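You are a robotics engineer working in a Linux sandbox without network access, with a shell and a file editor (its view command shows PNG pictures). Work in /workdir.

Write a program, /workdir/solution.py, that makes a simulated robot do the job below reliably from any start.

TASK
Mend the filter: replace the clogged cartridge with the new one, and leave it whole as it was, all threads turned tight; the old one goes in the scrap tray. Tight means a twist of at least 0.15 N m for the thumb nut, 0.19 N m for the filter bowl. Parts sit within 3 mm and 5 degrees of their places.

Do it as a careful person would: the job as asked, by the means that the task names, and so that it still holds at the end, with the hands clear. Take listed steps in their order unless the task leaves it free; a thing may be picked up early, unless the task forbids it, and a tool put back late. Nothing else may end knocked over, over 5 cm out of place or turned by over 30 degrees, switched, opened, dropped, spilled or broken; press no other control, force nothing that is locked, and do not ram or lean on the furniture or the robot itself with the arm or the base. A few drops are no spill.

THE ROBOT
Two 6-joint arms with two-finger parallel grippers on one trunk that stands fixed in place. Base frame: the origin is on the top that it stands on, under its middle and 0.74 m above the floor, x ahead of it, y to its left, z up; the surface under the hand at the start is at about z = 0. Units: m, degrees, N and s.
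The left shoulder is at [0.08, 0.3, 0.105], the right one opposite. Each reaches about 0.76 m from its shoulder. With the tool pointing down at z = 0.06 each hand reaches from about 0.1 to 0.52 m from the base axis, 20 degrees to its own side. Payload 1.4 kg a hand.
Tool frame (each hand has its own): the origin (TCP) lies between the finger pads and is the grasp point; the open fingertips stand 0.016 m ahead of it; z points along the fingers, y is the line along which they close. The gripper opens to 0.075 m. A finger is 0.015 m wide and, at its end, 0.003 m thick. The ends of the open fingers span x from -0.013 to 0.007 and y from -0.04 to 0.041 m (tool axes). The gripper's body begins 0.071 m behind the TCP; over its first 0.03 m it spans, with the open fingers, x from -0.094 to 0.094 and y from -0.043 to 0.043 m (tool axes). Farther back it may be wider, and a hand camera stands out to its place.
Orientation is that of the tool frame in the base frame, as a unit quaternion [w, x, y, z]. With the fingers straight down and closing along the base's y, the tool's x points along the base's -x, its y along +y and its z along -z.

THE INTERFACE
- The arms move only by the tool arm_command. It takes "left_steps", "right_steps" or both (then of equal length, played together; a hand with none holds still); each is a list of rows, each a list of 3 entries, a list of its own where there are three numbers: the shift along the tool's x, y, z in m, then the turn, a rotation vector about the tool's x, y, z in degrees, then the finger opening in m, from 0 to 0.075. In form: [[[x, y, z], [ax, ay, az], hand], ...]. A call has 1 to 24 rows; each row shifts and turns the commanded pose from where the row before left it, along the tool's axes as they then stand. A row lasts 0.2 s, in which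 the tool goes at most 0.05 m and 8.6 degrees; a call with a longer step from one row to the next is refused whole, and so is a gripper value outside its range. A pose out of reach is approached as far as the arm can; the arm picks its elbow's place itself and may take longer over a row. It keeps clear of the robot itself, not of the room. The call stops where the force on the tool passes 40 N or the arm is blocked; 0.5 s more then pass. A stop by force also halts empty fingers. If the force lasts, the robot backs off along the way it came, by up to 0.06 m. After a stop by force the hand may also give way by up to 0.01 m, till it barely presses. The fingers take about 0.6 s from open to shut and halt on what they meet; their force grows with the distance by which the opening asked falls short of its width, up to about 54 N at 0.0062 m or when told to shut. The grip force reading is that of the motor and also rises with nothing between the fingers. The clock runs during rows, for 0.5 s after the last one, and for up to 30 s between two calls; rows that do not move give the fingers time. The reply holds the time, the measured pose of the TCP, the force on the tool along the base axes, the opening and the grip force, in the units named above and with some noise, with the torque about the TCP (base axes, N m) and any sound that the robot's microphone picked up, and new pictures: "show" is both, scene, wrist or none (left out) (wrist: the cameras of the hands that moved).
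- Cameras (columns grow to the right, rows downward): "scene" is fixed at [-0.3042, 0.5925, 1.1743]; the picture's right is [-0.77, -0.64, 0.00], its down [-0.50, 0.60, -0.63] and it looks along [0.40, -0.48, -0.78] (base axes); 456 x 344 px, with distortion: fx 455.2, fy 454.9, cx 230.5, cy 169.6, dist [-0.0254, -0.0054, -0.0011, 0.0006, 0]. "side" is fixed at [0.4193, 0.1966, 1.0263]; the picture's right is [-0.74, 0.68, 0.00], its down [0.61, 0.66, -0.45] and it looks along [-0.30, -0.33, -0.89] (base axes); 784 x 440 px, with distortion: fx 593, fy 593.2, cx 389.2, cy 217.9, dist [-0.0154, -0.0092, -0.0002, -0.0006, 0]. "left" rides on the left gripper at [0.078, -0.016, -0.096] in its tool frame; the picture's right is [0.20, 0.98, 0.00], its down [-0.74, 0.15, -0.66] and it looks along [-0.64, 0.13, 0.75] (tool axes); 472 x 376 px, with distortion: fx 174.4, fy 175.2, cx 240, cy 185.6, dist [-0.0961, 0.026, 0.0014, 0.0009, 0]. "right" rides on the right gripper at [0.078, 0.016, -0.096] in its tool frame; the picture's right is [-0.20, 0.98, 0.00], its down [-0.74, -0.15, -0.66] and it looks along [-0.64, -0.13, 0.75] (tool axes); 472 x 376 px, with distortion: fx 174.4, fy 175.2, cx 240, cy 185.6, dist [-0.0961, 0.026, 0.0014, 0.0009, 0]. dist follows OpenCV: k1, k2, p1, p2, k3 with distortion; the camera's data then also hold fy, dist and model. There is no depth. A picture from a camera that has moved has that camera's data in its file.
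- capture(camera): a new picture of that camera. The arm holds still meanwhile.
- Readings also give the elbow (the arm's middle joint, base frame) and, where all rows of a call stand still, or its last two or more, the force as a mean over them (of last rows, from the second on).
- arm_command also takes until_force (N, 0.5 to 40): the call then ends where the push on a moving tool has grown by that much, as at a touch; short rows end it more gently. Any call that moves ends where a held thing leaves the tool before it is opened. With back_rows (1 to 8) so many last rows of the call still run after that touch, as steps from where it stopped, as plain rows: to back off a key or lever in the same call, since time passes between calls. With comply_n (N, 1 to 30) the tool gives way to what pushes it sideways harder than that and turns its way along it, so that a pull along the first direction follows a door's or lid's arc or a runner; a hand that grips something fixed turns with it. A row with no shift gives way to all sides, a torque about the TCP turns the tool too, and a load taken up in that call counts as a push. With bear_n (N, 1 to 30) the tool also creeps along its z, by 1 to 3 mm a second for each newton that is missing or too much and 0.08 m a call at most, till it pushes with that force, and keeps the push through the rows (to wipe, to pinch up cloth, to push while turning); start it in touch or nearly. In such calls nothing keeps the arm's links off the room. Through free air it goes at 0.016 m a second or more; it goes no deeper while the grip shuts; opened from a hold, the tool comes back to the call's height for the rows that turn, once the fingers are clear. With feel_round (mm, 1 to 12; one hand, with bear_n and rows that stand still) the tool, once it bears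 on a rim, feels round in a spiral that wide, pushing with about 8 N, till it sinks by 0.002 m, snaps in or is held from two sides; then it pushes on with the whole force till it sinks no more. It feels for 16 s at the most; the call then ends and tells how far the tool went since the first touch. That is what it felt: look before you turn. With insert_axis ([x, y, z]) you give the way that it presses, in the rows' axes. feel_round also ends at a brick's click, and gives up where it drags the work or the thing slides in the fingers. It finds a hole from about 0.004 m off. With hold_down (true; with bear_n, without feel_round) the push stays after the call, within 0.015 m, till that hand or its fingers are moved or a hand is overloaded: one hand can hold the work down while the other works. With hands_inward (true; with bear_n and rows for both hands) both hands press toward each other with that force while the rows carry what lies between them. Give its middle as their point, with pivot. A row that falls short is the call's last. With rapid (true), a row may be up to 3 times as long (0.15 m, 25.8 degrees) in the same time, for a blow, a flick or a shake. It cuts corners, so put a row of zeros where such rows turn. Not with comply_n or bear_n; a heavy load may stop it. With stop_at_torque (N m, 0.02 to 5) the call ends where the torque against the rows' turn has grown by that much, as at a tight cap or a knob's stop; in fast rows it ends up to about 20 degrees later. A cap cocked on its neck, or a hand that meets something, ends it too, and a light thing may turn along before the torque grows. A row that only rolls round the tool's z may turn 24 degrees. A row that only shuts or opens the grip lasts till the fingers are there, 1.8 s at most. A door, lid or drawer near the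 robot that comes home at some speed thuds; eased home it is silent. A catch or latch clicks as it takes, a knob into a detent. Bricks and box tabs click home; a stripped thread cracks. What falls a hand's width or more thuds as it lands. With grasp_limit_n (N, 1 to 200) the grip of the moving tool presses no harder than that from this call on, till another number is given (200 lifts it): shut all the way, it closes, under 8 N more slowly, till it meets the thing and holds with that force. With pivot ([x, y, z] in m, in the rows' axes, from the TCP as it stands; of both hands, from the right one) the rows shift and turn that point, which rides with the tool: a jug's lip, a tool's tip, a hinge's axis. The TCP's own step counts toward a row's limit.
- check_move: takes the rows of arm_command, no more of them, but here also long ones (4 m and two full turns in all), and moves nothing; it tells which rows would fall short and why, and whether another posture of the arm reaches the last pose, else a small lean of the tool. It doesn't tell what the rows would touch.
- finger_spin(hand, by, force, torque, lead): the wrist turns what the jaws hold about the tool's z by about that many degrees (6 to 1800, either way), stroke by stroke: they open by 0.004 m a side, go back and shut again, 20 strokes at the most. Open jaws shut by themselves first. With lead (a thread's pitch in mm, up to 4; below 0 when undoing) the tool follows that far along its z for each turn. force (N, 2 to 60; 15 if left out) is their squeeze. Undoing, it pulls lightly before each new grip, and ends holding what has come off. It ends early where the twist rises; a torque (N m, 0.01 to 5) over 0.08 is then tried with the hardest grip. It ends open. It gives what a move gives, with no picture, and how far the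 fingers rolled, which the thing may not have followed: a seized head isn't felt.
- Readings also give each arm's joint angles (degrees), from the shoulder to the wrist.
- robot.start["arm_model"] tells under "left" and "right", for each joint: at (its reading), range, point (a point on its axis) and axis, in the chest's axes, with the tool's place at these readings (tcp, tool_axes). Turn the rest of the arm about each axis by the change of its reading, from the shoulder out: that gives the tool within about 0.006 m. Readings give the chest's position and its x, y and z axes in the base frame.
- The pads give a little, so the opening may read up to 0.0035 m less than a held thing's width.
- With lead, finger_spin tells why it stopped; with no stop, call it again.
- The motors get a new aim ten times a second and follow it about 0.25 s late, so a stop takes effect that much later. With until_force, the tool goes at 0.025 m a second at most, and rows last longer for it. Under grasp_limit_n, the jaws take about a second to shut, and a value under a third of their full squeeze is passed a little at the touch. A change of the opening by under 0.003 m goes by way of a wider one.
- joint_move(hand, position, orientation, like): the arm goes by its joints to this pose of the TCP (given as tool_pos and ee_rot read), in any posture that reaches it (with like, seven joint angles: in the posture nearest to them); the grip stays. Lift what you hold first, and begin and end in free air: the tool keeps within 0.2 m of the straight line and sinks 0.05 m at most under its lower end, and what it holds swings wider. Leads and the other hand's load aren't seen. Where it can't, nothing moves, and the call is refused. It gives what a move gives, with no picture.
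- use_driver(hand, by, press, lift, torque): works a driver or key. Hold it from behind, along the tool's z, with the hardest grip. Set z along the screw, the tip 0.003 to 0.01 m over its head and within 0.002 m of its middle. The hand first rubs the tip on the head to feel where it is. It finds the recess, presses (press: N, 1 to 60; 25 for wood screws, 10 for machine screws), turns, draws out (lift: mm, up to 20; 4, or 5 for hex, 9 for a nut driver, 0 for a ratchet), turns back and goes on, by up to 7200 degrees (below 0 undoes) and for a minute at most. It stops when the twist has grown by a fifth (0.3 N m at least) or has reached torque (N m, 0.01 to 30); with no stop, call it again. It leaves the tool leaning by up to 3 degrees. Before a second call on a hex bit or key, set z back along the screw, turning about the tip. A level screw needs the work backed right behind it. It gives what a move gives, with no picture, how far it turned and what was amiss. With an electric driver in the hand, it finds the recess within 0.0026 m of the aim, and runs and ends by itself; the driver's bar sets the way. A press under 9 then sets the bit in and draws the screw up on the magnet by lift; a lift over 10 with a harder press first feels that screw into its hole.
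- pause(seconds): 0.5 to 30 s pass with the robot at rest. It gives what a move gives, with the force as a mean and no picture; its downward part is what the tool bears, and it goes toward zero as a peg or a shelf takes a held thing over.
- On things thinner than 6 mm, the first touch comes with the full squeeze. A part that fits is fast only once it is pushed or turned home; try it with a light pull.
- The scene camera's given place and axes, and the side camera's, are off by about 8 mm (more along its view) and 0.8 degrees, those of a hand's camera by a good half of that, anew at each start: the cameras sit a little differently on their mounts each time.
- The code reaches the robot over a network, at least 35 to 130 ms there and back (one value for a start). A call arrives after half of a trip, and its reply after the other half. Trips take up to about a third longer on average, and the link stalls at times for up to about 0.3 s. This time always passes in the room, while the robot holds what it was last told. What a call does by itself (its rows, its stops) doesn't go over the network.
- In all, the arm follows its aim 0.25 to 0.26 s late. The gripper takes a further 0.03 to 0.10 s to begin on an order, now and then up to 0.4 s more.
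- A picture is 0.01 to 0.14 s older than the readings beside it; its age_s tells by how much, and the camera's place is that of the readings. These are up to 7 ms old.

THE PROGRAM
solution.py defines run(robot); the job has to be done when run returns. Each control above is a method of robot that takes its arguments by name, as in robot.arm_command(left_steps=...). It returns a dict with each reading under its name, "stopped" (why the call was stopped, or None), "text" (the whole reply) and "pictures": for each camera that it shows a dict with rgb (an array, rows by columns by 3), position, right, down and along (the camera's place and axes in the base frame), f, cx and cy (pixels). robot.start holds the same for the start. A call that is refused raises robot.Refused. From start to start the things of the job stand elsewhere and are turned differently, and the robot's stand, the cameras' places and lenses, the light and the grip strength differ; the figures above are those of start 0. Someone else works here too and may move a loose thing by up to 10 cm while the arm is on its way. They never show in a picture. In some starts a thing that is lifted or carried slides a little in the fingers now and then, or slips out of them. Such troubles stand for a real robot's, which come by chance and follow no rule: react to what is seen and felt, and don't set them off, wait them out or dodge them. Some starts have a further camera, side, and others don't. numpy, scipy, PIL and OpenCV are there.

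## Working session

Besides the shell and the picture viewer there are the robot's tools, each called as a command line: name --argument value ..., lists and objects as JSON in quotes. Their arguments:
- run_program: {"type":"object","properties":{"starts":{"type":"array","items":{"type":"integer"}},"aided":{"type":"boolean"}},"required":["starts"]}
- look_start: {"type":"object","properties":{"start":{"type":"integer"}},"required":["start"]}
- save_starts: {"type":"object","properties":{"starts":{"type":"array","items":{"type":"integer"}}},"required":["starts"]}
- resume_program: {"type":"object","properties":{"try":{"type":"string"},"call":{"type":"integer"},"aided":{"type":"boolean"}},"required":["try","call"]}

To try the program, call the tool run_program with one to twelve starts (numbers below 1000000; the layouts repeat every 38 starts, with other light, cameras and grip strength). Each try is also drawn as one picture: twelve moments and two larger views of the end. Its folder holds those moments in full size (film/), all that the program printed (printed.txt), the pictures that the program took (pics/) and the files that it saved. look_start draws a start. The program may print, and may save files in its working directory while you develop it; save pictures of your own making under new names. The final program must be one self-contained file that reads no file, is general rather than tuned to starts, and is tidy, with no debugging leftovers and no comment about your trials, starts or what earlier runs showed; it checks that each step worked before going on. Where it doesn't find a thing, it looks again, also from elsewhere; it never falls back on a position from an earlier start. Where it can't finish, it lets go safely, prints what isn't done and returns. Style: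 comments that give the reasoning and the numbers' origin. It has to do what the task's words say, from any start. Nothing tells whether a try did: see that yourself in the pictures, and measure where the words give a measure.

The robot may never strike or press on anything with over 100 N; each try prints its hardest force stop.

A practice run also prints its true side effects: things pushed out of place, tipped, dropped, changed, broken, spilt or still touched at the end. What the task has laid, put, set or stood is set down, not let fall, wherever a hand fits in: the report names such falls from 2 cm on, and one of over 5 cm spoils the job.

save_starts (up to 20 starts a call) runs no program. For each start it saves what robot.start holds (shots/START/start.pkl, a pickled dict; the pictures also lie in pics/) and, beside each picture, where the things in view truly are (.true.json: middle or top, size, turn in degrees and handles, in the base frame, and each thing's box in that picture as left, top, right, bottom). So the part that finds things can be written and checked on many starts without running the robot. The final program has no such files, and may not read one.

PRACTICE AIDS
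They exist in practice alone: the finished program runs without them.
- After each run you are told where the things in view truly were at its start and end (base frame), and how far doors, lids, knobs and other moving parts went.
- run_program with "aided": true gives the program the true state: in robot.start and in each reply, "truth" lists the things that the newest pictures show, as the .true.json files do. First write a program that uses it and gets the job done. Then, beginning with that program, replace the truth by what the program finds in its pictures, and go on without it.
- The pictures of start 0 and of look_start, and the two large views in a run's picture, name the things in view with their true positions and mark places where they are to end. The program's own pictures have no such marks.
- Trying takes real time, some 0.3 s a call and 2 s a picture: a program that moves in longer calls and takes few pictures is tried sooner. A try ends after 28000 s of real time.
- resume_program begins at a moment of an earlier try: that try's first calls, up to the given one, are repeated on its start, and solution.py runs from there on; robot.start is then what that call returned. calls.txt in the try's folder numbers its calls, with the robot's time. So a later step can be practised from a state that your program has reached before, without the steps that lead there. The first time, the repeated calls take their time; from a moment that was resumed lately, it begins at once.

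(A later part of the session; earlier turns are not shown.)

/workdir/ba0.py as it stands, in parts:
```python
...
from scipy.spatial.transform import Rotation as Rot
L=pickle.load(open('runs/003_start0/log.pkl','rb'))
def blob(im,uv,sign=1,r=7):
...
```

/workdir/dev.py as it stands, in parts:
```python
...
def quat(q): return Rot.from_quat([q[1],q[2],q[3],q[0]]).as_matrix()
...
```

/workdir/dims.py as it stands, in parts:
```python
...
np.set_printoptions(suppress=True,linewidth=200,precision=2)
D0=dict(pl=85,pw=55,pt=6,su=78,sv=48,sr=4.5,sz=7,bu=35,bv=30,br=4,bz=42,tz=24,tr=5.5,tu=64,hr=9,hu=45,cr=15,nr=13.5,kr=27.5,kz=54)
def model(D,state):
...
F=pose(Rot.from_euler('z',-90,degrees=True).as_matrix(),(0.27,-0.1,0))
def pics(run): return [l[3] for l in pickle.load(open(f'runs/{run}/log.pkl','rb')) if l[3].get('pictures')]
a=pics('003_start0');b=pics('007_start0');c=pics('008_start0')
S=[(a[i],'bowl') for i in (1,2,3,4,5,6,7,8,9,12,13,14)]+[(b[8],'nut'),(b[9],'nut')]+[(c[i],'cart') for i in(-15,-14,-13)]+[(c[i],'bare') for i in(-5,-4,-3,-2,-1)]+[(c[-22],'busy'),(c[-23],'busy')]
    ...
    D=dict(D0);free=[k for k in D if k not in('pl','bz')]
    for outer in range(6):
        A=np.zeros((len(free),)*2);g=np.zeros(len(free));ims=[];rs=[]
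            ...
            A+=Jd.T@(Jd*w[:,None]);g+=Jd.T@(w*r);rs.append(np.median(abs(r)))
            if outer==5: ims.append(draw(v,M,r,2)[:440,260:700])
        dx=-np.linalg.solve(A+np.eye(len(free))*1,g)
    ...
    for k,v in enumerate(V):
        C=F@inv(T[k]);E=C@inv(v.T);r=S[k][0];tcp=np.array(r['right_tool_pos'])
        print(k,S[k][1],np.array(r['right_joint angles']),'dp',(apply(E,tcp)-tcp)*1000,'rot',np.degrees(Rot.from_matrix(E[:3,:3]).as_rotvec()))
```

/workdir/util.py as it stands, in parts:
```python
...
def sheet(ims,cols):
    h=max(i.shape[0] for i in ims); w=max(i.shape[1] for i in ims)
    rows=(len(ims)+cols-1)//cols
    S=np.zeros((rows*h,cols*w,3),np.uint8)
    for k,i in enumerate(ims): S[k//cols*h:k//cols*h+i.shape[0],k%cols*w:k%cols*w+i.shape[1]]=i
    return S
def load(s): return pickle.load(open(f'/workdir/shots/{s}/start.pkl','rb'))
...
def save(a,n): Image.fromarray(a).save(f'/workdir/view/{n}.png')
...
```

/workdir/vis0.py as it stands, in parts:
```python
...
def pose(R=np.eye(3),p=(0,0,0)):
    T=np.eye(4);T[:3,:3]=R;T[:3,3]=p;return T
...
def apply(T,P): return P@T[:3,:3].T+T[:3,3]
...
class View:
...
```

View /workdir/view/w.png

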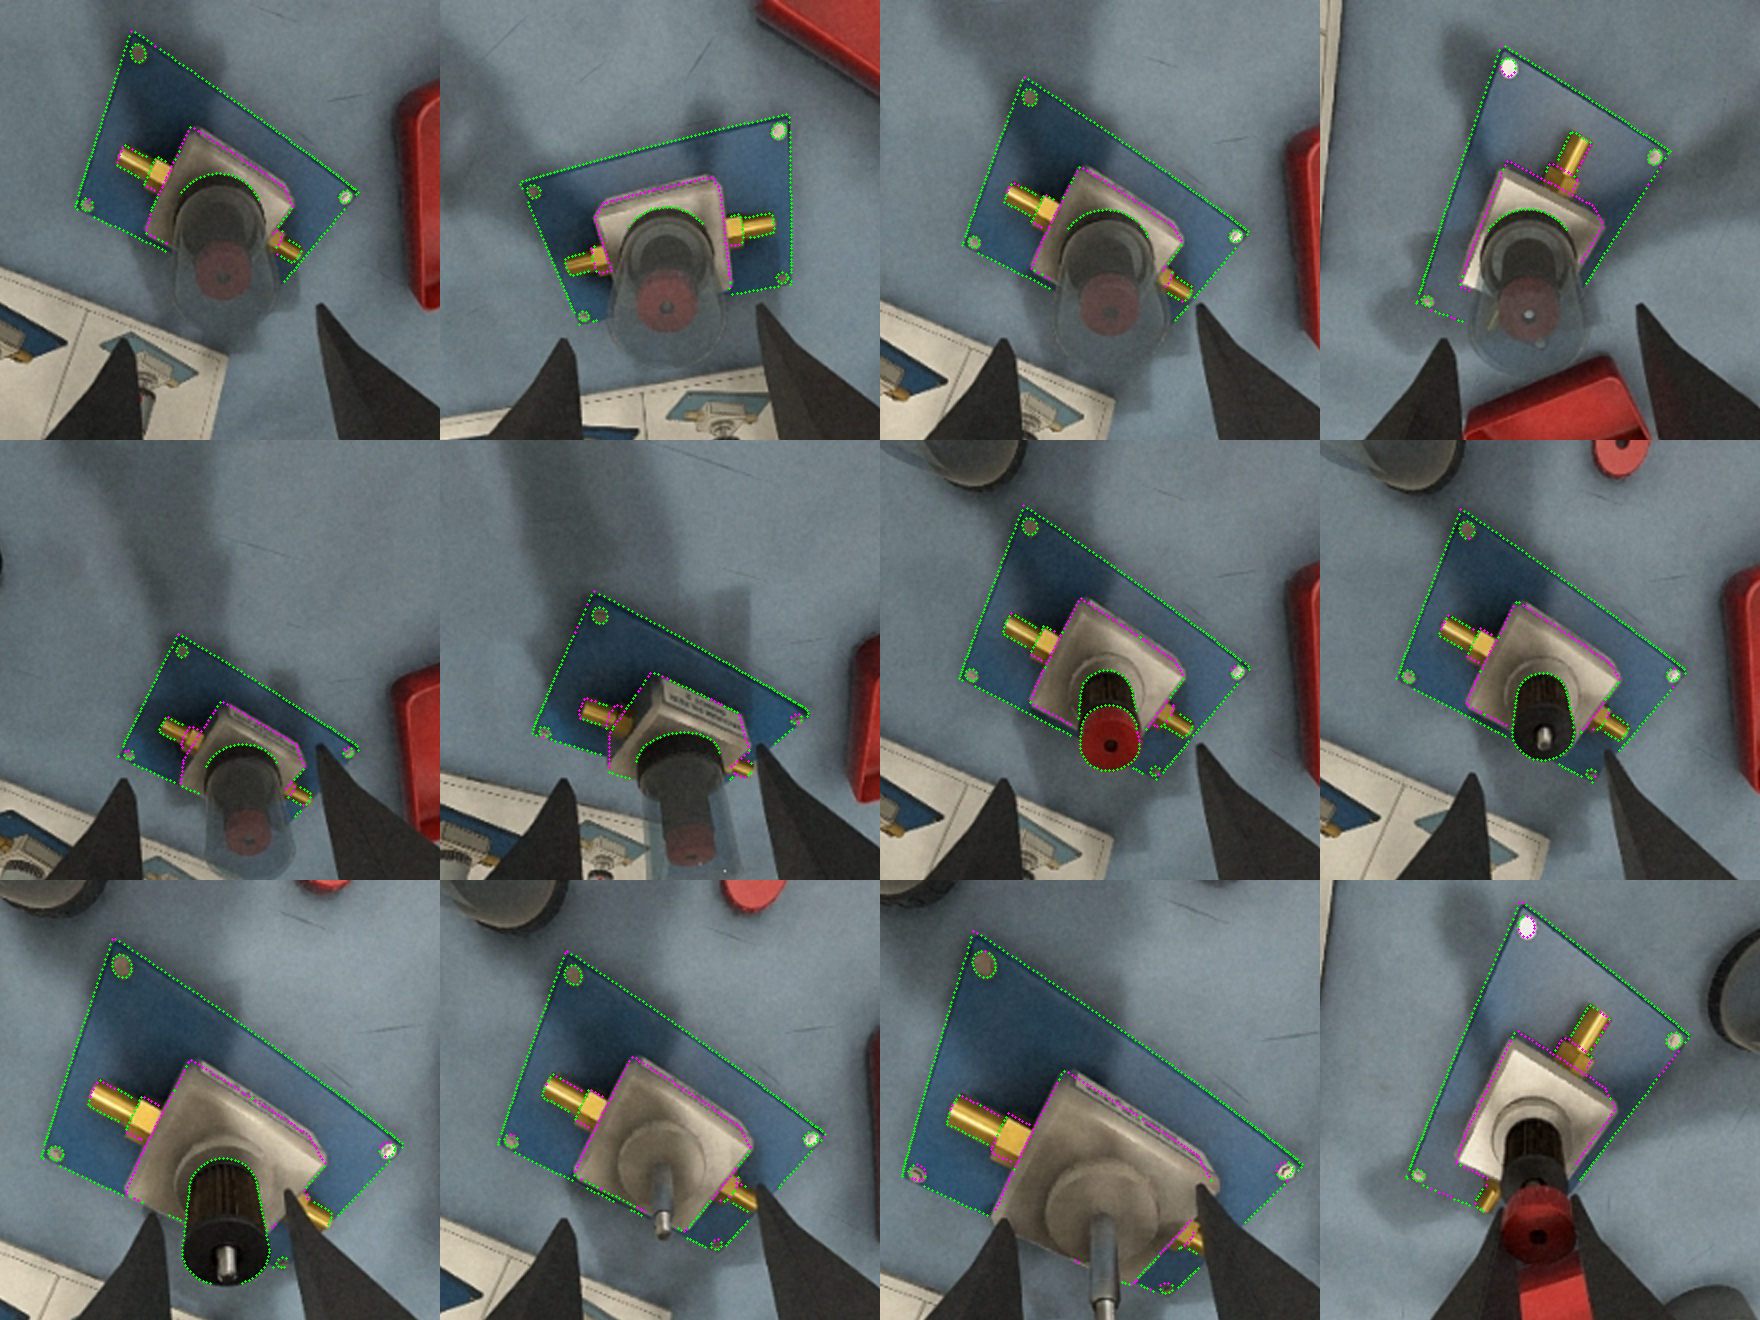

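```bash
cd /workdir; python3 - <<'E'
import re
s=open('dims.py').read()
s=s.replace("D0=dict(pl=85,pw=55,pt=6,su=78,sv=48,sr=4.5,sz=7,bu=35,bv=30,br=4,bz=42,tz=24,tr=5.5,tu=64,hr=9,hu=45,cr=15,nr=13.5,kr=27.5,kz=54)","D0=dict(pl=85,pw=55,pt=6,su=78,sv=48,sr=4,sz=7,bu=38,bv=33,br=5,bz=42,tz=24,tr=6,tu=68,hr=9.3,hu=48,cr=15,nr=13.2,kr=27.5,kz=54)")
s=s.replace("r=S[k][0];tcp=np.array(r['right_tool_pos'])","tcp=apply(v.T,np.array([0,0,.1245]))").replace("np.array(r['right_joint angles']),","tcp*1000,")
s=s.replace("range(6):","range(8):").replace("outer==5","outer==7")
open('dims.py','w').write(s)
E
python3 dims.py | tail -29
```

```text
{'pl': 85.0, 'pw': 54.8, 'pt': 7.25, 'su': 78.1, 'sv': 48.01, 'sr': 3.92, 'sz': 8.9, 'bu': 37.76, 'bv': 34.08, 'br': 5.43, 'bz': 42.0, 'tz': 25.29, 'tr': 6.24, 'tu': 67.98, 'hr': 9.15, 'hu': 48.29, 'cr': 14.88, 'nr': 13.33, 'kr': 27.5, 'kz': 54.0} 0.1353245020187762
{'pl': 85.0, 'pw': 54.8, 'pt': 7.25, 'su': 78.1, 'sv': 48.01, 'sr': 3.91, 'sz': 8.91, 'bu': 37.76, 'bv': 34.09, 'br': 5.43, 'bz': 42.0, 'tz': 25.28, 'tr': 6.24, 'tu': 67.98, 'hr': 9.06, 'hu': 48.3, 'cr': 14.88, 'nr': 13.32, 'kr': 27.5, 'kz': 54.0} 0.13561550217463572
{'pl': 85.0, 'pw': 54.8, 'pt': 7.25, 'su': 78.1, 'sv': 48.01, 'sr': 3.91, 'sz': 8.92, 'bu': 37.76, 'bv': 34.09, 'br': 5.44, 'bz': 42.0, 'tz': 25.27, 'tr': 6.24, 'tu': 67.98, 'hr': 9.0, 'hu': 48.3, 'cr': 14.88, 'nr': 13.32, 'kr': 27.49, 'kz': 54.0} 0.1353639888943736
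{'pl': 85.0, 'pw': 54.8, 'pt': 7.25, 'su': 78.1, 'sv': 48.01, 'sr': 3.91, 'sz': 8.92, 'bu': 37.77, 'bv': 34.09, 'br': 5.44, 'bz': 42.0, 'tz': 25.27, 'tr': 6.24, 'tu': 67.98, 'hr': 8.97, 'hu': 48.31, 'cr': 14.88, 'nr': 13.32, 'kr': 27.49, 'kz': 54.0} 0.1350427265826934
[0.13 0.13 0.12 0.16 0.11 0.15 0.14 0.11 0.11 0.19 0.14 0.1  0.13 0.13 0.11 0.09 0.13 0.14 0.15 0.13 0.14 0.14 0.19 0.18]
0 bowl [271.32 -98.73 172.83] dp [-2.64 -6.74  1.43] rot [-0.    1.12 -1.31]
1 bowl [271.79 -97.97 151.37] dp [-1.07 -5.45  1.87] rot [ 0.14  0.95 -1.49]
2 bowl [271.45 -99.02 151.74] dp [-1.62 -3.2   2.42] rot [-0.3   1.31 -1.18]
3 bowl [ 269.56 -100.58  151.31] dp [-1.64 -2.09  2.21] rot [-0.66  1.11 -1.01]
4 bowl [271.36 -99.77 152.69] dp [-1.29 -5.98  1.84] rot [ 0.05  1.   -1.51]
5 bowl [270.18 -98.49 151.93] dp [-1.59 -6.12 -0.78] rot [-0.05  1.01 -1.69]
6 bowl [269.31 -97.72 150.74] dp [-1.04 -7.53 -1.48] rot [ 0.21  1.87 -1.43]
7 bowl [271.17 -96.86 152.2 ] dp [-1.9  -5.23  1.62] rot [-0.17  1.12 -1.3 ]
8 bowl [ 222.81 -146.11  162.05] dp [-3.27 -5.37  1.24] rot [ 0.33  0.76 -1.06]
9 bowl [ 222.61 -147.24   73.56] dp [-1.62 -4.21  3.43] rot [-0.6   1.47 -1.21]
10 bowl [ 220.45 -148.82  123.3 ] dp [-4.15 -6.34  0.01] rot [-0.03  1.28 -0.61]
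11 bowl [269.62 -99.63 201.86] dp [-3.81 -7.52  0.08] rot [ 0.17  1.44 -0.74]
12 nut [274.45 -98.02 150.88] dp [-0.01 -5.09  1.9 ] rot [-0.1   1.26 -1.5 ]
13 nut [273.44 -98.37 116.69] dp [-0.14 -5.08  1.93] rot [-0.28  1.42 -1.51]
14 cart [273.19 -97.51 151.2 ] dp [-1.22 -3.83  1.76] rot [-0.25  1.27 -1.23]
15 cart [273.11 -96.9  122.59] dp [-1.24 -4.55  1.88] rot [-0.31  1.41 -1.29]
16 cart [273.29 -95.32  89.52] dp [-0.34 -5.06  1.99] rot [-0.41  1.48 -1.33]
17 bare [273.01 -94.35 153.98] dp [-1.61 -4.43  1.69] rot [-0.06  1.14 -1.24]
18 bare [272.1  -95.97 113.98] dp [-1.3  -4.9   1.78] rot [-0.19  1.31 -1.27]
19 bare [272.57 -94.68  87.03] dp [-0.9  -5.38  2.29] rot [-0.15  1.25 -1.27]
20 bare [273.42 -94.88  65.05] dp [-0.86 -4.52  2.2 ] rot [-0.49  1.49 -1.24]
21 bare [274.   -97.65  62.82] dp [-0.01 -3.84  2.72] rot [-0.43  1.65 -1.14]
22 busy [269.76 -93.96 135.24] dp [-2.34 -6.51 -0.84] rot [ 0.39  1.68 -1.16]
23 busy [269.96 -91.4  120.04] dp [-1.96 -6.27 -0.84] rot [ 0.24  1.83 -1.24]
```

```bash
cd /workdir; python3 - <<'E'
from util import *
L=pickle.load(open('runs/003_start0/log.pkl','rb'))
out=[]
for i in (5,12):
    im=L[i][3]['pictures']['right']['rgb']; print(L[i][3]['right_opening'])
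    im=cv2.resize(np.clip(im[140:320,100:400]*1.8,0,255).astype(np.uint8),None,fx=5,fy=5,interpolation=cv2.INTER_CUBIC)
    for x in range(100,400,20): im[::6,(x-100)*5+2]=(255,255,0); cv2.putText(im,str(x),((x-100)*5+4,12),0,.45,(255,255,0))
    for y in range(140,320,20): im[(y-140)*5+2,::6]=(255,255,0); cv2.putText(im,str(y),(2,(y-140)*5+16),0,.45,(255,255,0))
    out.append(im)
save(sheet(out,1),'w')
E
```

```text
0.0749
0.0304
```

View /workdir/view/w.png

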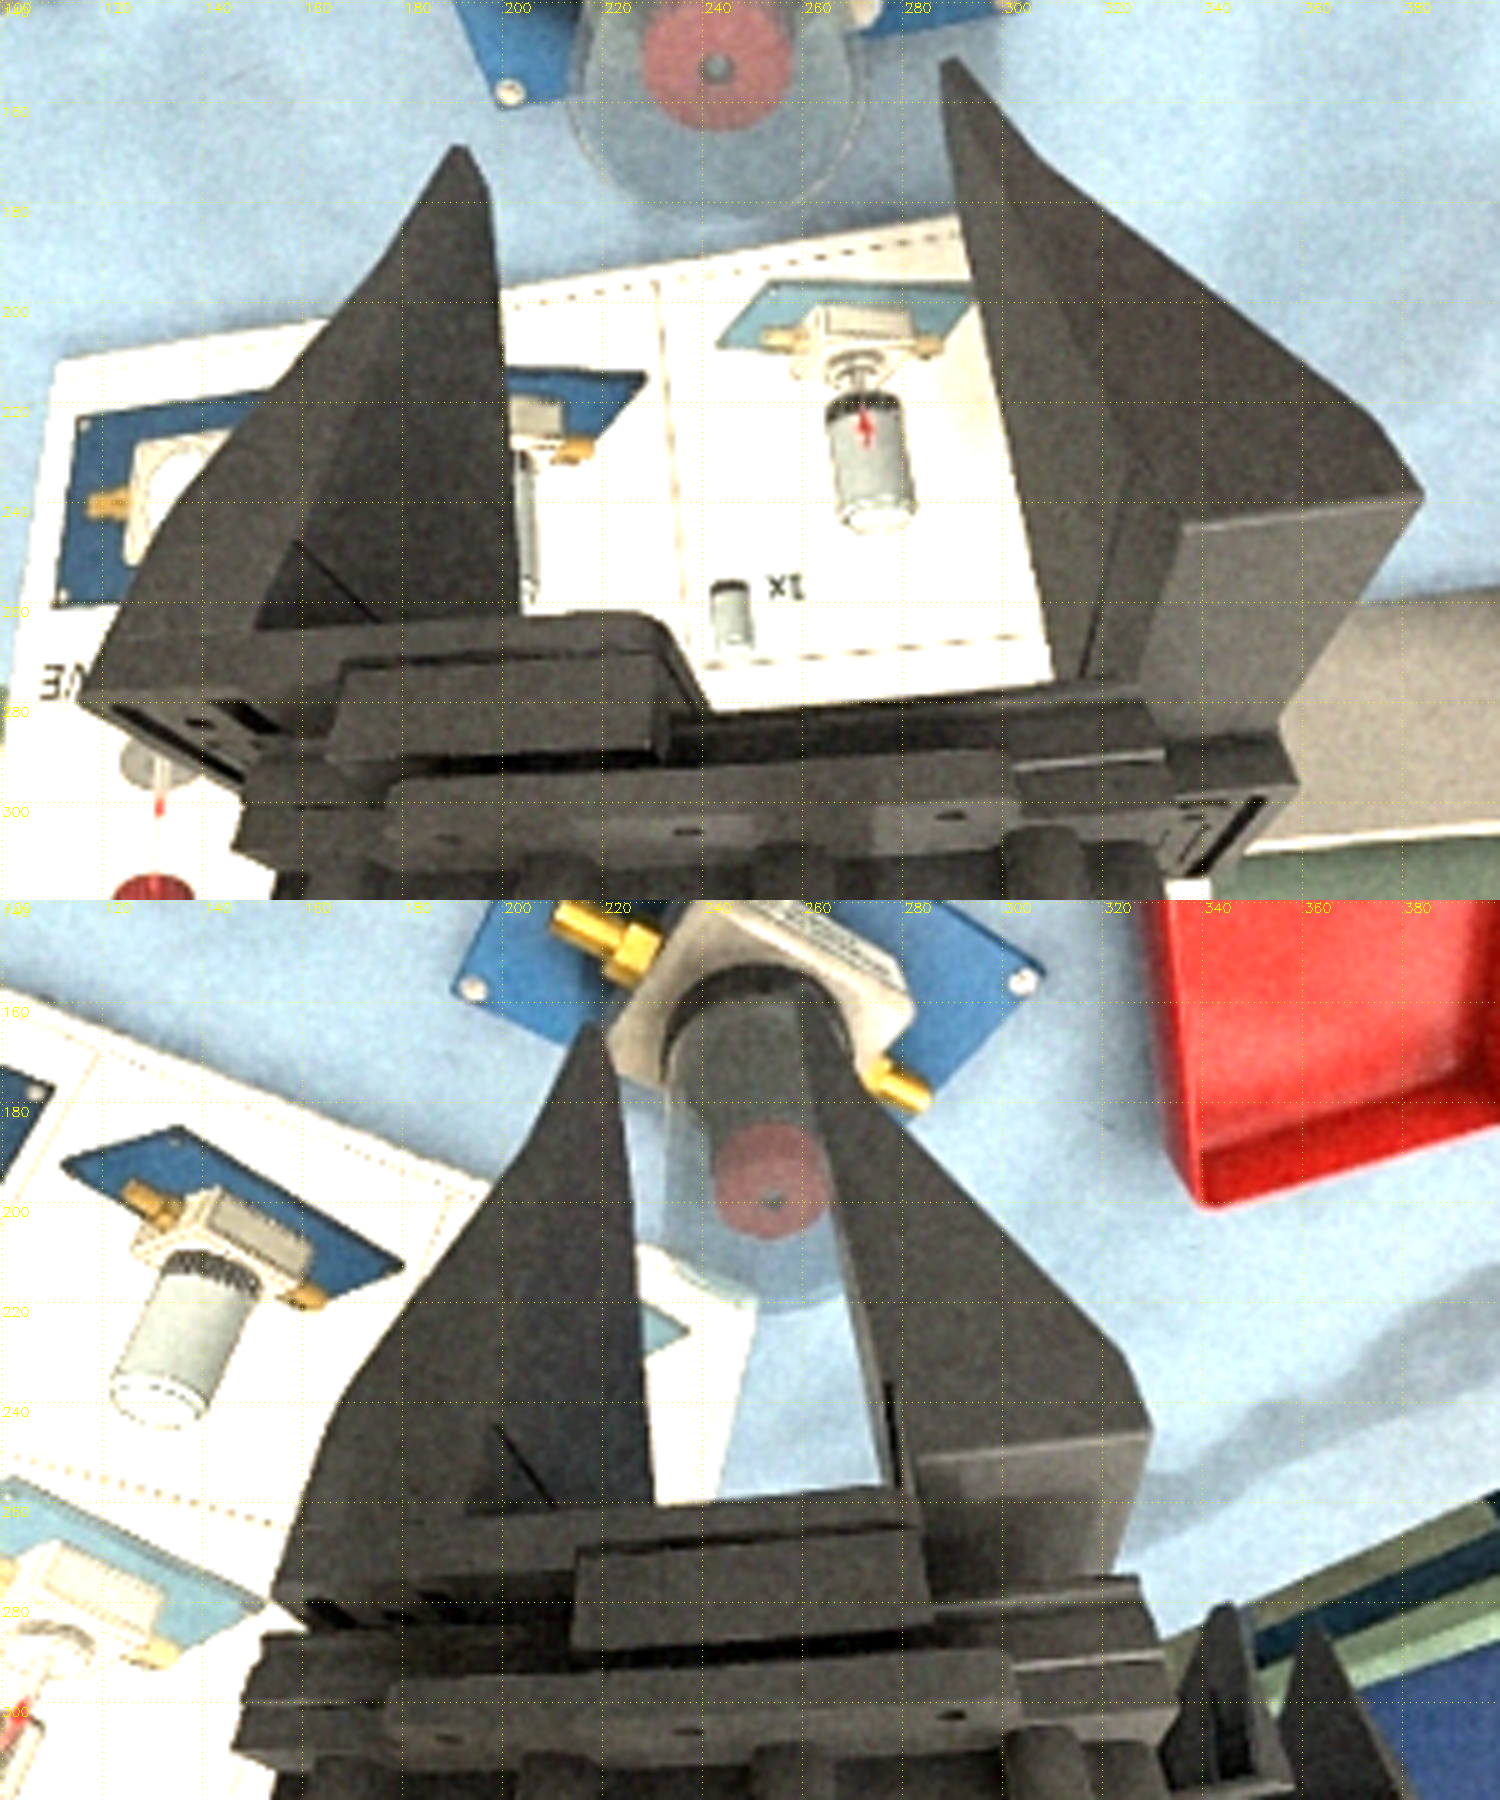

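```bash
cd /workdir; cat > fing.py <<'E'
from util import *; from vis0 import *; from dev import quat
from scipy.optimize import least_squares
np.set_printoptions(suppress=True,linewidth=200,precision=2)
D=[load(s) for s in range(38)]
X={}
for h in ('left','right'):
    Ts=[inv(pose(quat(d[h+'_ee_rot']),d[h+'_tool_pos']))@View(d['pictures'][h]).T for d in D]
    X[h]=pose(Rot.from_matrix([t[:3,:3] for t in Ts]).mean().as_matrix(),np.mean([t[:3,3] for t in Ts],0))
    print(h,X[h][:3,3]*1000,np.std([t[:3,3] for t in Ts],0)*1000); print(np.round(X[h][:3,:3].T*100,2))
L=pickle.load(open('runs/003_start0/log.pkl','rb'))
v=View(L[5][3]['pictures']['right']);Xr=X['right']
def tri(a,b,s):
    A=Xr[:3,:3]@v.ray(a)[0];B=Xr[:3,:3]@v.ray(b)[0]
    t=np.linalg.lstsq(np.c_[A,-B],np.array([0,s*(.0749-.0304)/2,0]),rcond=None)[0]
    return (Xr[:3,3]+A*t[0])*1000
def ony(a,y):
    A=Xr[:3,:3]@v.ray(a)[0];return (Xr[:3,3]+A*(y/1000-Xr[1,3])/A[1])*1000
def onz(a,z):
    A=Xr[:3,:3]@v.ray(a)[0];return (Xr[:3,3]+A*(z/1000-Xr[2,3])/A[2])*1000
if __name__=='__main__':
  for a,b,s in [((191,168.5),(217.5,164.5),-1),((197,177),(222.5,173),-1),((176,189.5),(205.5,188),-1),((136.5,238),(170,235),-1),((127,254),(163,249),-1),((115,280),(153.5,279),-1),((374.5,223),(324.5,229.5),1),((384,238),(330,245),1),((336,244),(282,252),1),((355,284),(322,275),1)]: print(a,tri(a,b,s))
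  for a,y in [((191,168.5),-37.5),((197,177),-37.5),((204,262),-37.5),((288,152),37.5),((310,275),37.5),((336,244),37.5)]: print(a,ony(a,y))
E
python3 fing.py
```

```text
left [ 78.16 -16.2  -95.83] [0.62 0.74 0.35]
[[ 20.29  97.92  -0.01]
 [-73.83  15.29 -65.69]
 [-64.32  13.33  75.4 ]]
right [ 78.15  16.26 -96.52] [0.74 0.42 0.6 ]
[[-20.29  97.92  -0.01]
 [-73.85 -15.31 -65.67]
 [-64.3  -13.32  75.42]]
(191, 168.5) [  6.63 -38.97  17.74]
(197, 177) [ -2.94 -37.51  18.2 ]
(176, 189.5) [  6.39 -45.3   -5.65]
(136.5, 238) [  4.27 -61.55 -42.13]
(127, 254) [  5.76 -61.28 -53.06]
(115, 280) [  3.81 -63.11 -65.86]
(374.5, 223) [  6.44  62.6  -51.85]
(384, 238) [  6.69  62.22 -59.59]
(336, 244) [  8.36  41.91 -60.19]
(355, 284) [-51.76  65.19 -58.07]
(191, 168.5) [  8.53 -37.5   14.7 ]
(197, 177) [ -2.93 -37.5   18.18]
(204, 262) [-44.24 -37.5  -35.65]
(288, 152) [ 8.19 37.5  14.37]
(310, 275) [-44.78  37.5  -51.76]
(336, 244) [ 20.35  37.5  -66.44]
```

```bash
cd /workdir && ls -la && cat dev.py && cat kin.py && cat util.py
```

```text
total 76
drwxr-xr-x  8 agent agent 4096 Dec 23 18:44 .
drwxr-xr-x 22 root  root  4096 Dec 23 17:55 ..
drwxr-xr-x  2 agent agent 4096 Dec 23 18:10 __pycache__
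-rw-r--r--  1 agent agent 1424 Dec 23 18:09 ba0.py
-rw-r--r--  1 agent agent 2272 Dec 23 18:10 dev.py
-rw-r--r--  1 agent agent 4425 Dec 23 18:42 dims.pkl
-rw-r--r--  1 agent agent 3914 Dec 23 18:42 dims.py
-rw-r--r--  1 agent agent 1469 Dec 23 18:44 fing.py
-rw-r--r--  1 agent agent 1300 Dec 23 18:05 kin.py
drwxr-xr-x  2 agent agent 4096 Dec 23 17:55 pics
drwxr-xr-x  8 agent agent 4096 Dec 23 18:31 runs
drwxr-xr-x 40 agent agent 4096 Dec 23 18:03 shots
-rw-r--r--  1 agent agent 1921 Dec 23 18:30 solution.py
drwxr-xr-x  3 agent agent 4096 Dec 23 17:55 start0
-rw-r--r--  1 agent agent 1566 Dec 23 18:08 util.py
drwxr-xr-x  2 agent agent 4096 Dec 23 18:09 view
-rw-r--r--  1 agent agent 4146 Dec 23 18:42 vis0.py
import numpy as np, pickle, os, sys
from scipy.spatial.transform import Rotation as Rot
np.set_printoptions(suppress=True,linewidth=200)
LOG=[]
def quat(q): return Rot.from_quat([q[1],q[2],q[3],q[0]]).as_matrix()
def down(yaw,lean=0):
    return Rot.from_euler('z',yaw,degrees=True).as_matrix()@Rot.from_euler('y',-lean,degrees=True).as_matrix()@np.diag([-1.,1,-1])
class H:
    def __init__(s,robot,h):
        s.rb,s.h=robot,h; s.r=robot.start; s.sync(); s.op=s.r[h+'_opening']
    def sync(s): s.p=np.array(s.r[s.h+'_tool_pos']); s.R=quat(s.r[s.h+'_ee_rot'])
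    def rep(s,tag,r):
        h=s.h; s.r=r
        extra=[l for l in r['text'].split('\n') if not l.startswith(('left','right_','right j','chest','clock'))]
        R=quat(r[h+'_ee_rot'])
        print(tag,'t',r['clock'],'p',r[h+'_tool_pos'],'err',np.round((np.array(r[h+'_tool_pos'])-s.p)*1000,1),np.round(np.degrees(Rot.from_matrix(R@s.R.T).as_rotvec()),1),'q7',r[h+'_joint angles'][6],'F',r[h+'_contact_force'],'T',r[h+'_ft_torque'],'op',r[h+'_opening'],r[h+'_grip_force'],r['stopped'] or '',extra or '')
        LOG.append((tag,s.p,s.R,r)); pickle.dump(LOG,open('log.pkl','wb'))
        return r
    def go(s,p=None,R=None,op=None,show='none',tag='go',v=0.025,still=1,**kw):
        p=s.p if p is None else np.array(p,float); R=s.R if R is None else R
        if op is not None: s.op=op
        rv=Rot.from_matrix(s.R.T@R).as_rotvec()
        n=int(min(24-still,max(1,np.ceil(np.linalg.norm(p-s.p)/v),np.ceil(np.degrees(np.linalg.norm(rv))/7))))
        rows=[];Rc=s.R
        for i in range(n):
            rows.append([list(Rc.T@(p-s.p)/n),list(np.degrees(rv/n)),s.op]); Rc=Rc@Rot.from_rotvec(rv/n).as_matrix()
        r=s.rb.arm_command(**{s.h+'_steps':rows+[[[0,0,0],[0,0,0],s.op]]*still},show=show,**kw)
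        s.p,s.R=p,R
        return s.rep(tag,r)
    def spin(s,**kw):
        return s.rep('spin %s'%kw,s.rb.finger_spin(hand=s.h,**kw))
    def look(s,names=(),cam=None):
        r=s.rb.capture(camera=cam or s.h); LOG.append(('look',s.p,s.R,r)); pickle.dump(LOG,open('log.pkl','wb'))
        T=r.get('truth',[])
        if isinstance(T,dict): T=T.get('things',T)
        for t in T:
            if t['name'] in names: print('    ',{k:v for k,v in t.items() if k not in('box',)})
        return r
import numpy as np
from scipy.spatial.transform import Rotation as Rot
class Kin:
    def __init__(s,m,chest):
        s.at=np.array(m['at']); s.rng=np.array(m['range']); s.pt=np.array(m['point'])+chest; s.ax=np.array(m['axis'])
        s.tcp=np.array(m['tcp'])+chest; s.R=np.array(m['tool_axes']).T
        s.J=[0,1,3,4,5,6]
    def fk(s,q,jac=False):
        R=np.eye(3);t=np.zeros(3);A=[];P=[]
        for j in s.J:
            a=s.ax[j]/np.linalg.norm(s.ax[j]); A.append(R@a);P.append(R@s.pt[j]+t)
            r=Rot.from_rotvec(a*np.radians(q[j]-s.at[j])).as_matrix()
            t=t+R@(s.pt[j]-r@s.pt[j]); R=R@r
        p=R@s.tcp+t
        if jac: return p,R@s.R,np.array([np.r_[np.cross(a,p-c),a] for a,c in zip(A,P)]).T,P
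        return p,R@s.R
    def ik(s,p,R,q0=None):
        q=np.array(s.at if q0 is None else q0,float)
        for i in range(60):
            pp,RR,J,_=s.fk(q,True)
            e=np.r_[p-pp,Rot.from_matrix(R@RR.T).as_rotvec()*.2]; J[3:]*=.2
            if np.linalg.norm(e)<1e-5:break
            d=np.degrees(J.T@np.linalg.solve(J@J.T+1e-5*np.eye(6),e)); d*=min(1,20/abs(d).max())
            q[s.J]+=d; q=np.clip(q,s.rng[:,0],s.rng[:,1])
        return q,np.linalg.norm(e)
def down(yaw):
    return Rot.from_euler('z',yaw,degrees=True).as_matrix()@np.diag([-1.,1,-1])
import pickle,json,numpy as np,cv2
from PIL import Image
def sheet(ims,cols):
    h=max(i.shape[0] for i in ims); w=max(i.shape[1] for i in ims)
    rows=(len(ims)+cols-1)//cols
    S=np.zeros((rows*h,cols*w,3),np.uint8)
    for k,i in enumerate(ims): S[k//cols*h:k//cols*h+i.shape[0],k%cols*w:k%cols*w+i.shape[1]]=i
    return S
def load(s): return pickle.load(open(f'/workdir/shots/{s}/start.pkl','rb'))
def truth(s,c=None):
    T={}
    for cc in ([c] if c else ['left','right','scene','side']):
        try:
            for t in json.load(open(f'/workdir/shots/{s}/pics/000_{cc}.true.json'))['things']: T[t['name']]=t
        except FileNotFoundError: pass
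    return T
def save(a,n): Image.fromarray(a).save(f'/workdir/view/{n}.png')
def crop(im,cx,cy,r,z):
    p=cv2.copyMakeBorder(im,r,r,r,r,cv2.BORDER_CONSTANT)
    cx=int(np.clip(cx,0,im.shape[1]-1));cy=int(np.clip(cy,0,im.shape[0]-1))
    return cv2.resize(p[cy:cy+2*r,cx:cx+2*r],None,fx=z,fy=z,interpolation=cv2.INTER_CUBIC)
def project(c,P):
    P=np.asarray(P,float)-c['position']
    x=P@c['right'];y=P@c['down'];z=P@c['along']
    z=np.where(z<1e-4,1e-4,z);x=x/z;y=y/z
    k1,k2,p1,p2,k3=c['dist'];r2=x*x+y*y;k=1+r2*(k1+r2*(k2+r2*k3))
    return np.stack([c['f']*(x*k+2*p1*x*y+p2*(r2+2*x*x))+c['cx'],c['fy']*(y*k+p1*(r2+2*y*y)+2*p2*x*y)+c['cy']],-1)
def rect(c,ctr,z,half,res):
    g=np.arange(-half,half,res)+res/2
    X,Y=np.meshgrid(-g,-g,indexing='ij')
    uv=project(c,np.stack([X+ctr[0],Y+ctr[1],X*0+z],-1)).astype(np.float32)
    return cv2.remap(c['rgb'],uv[...,0],uv[...,1],cv2.INTER_CUBIC)
```

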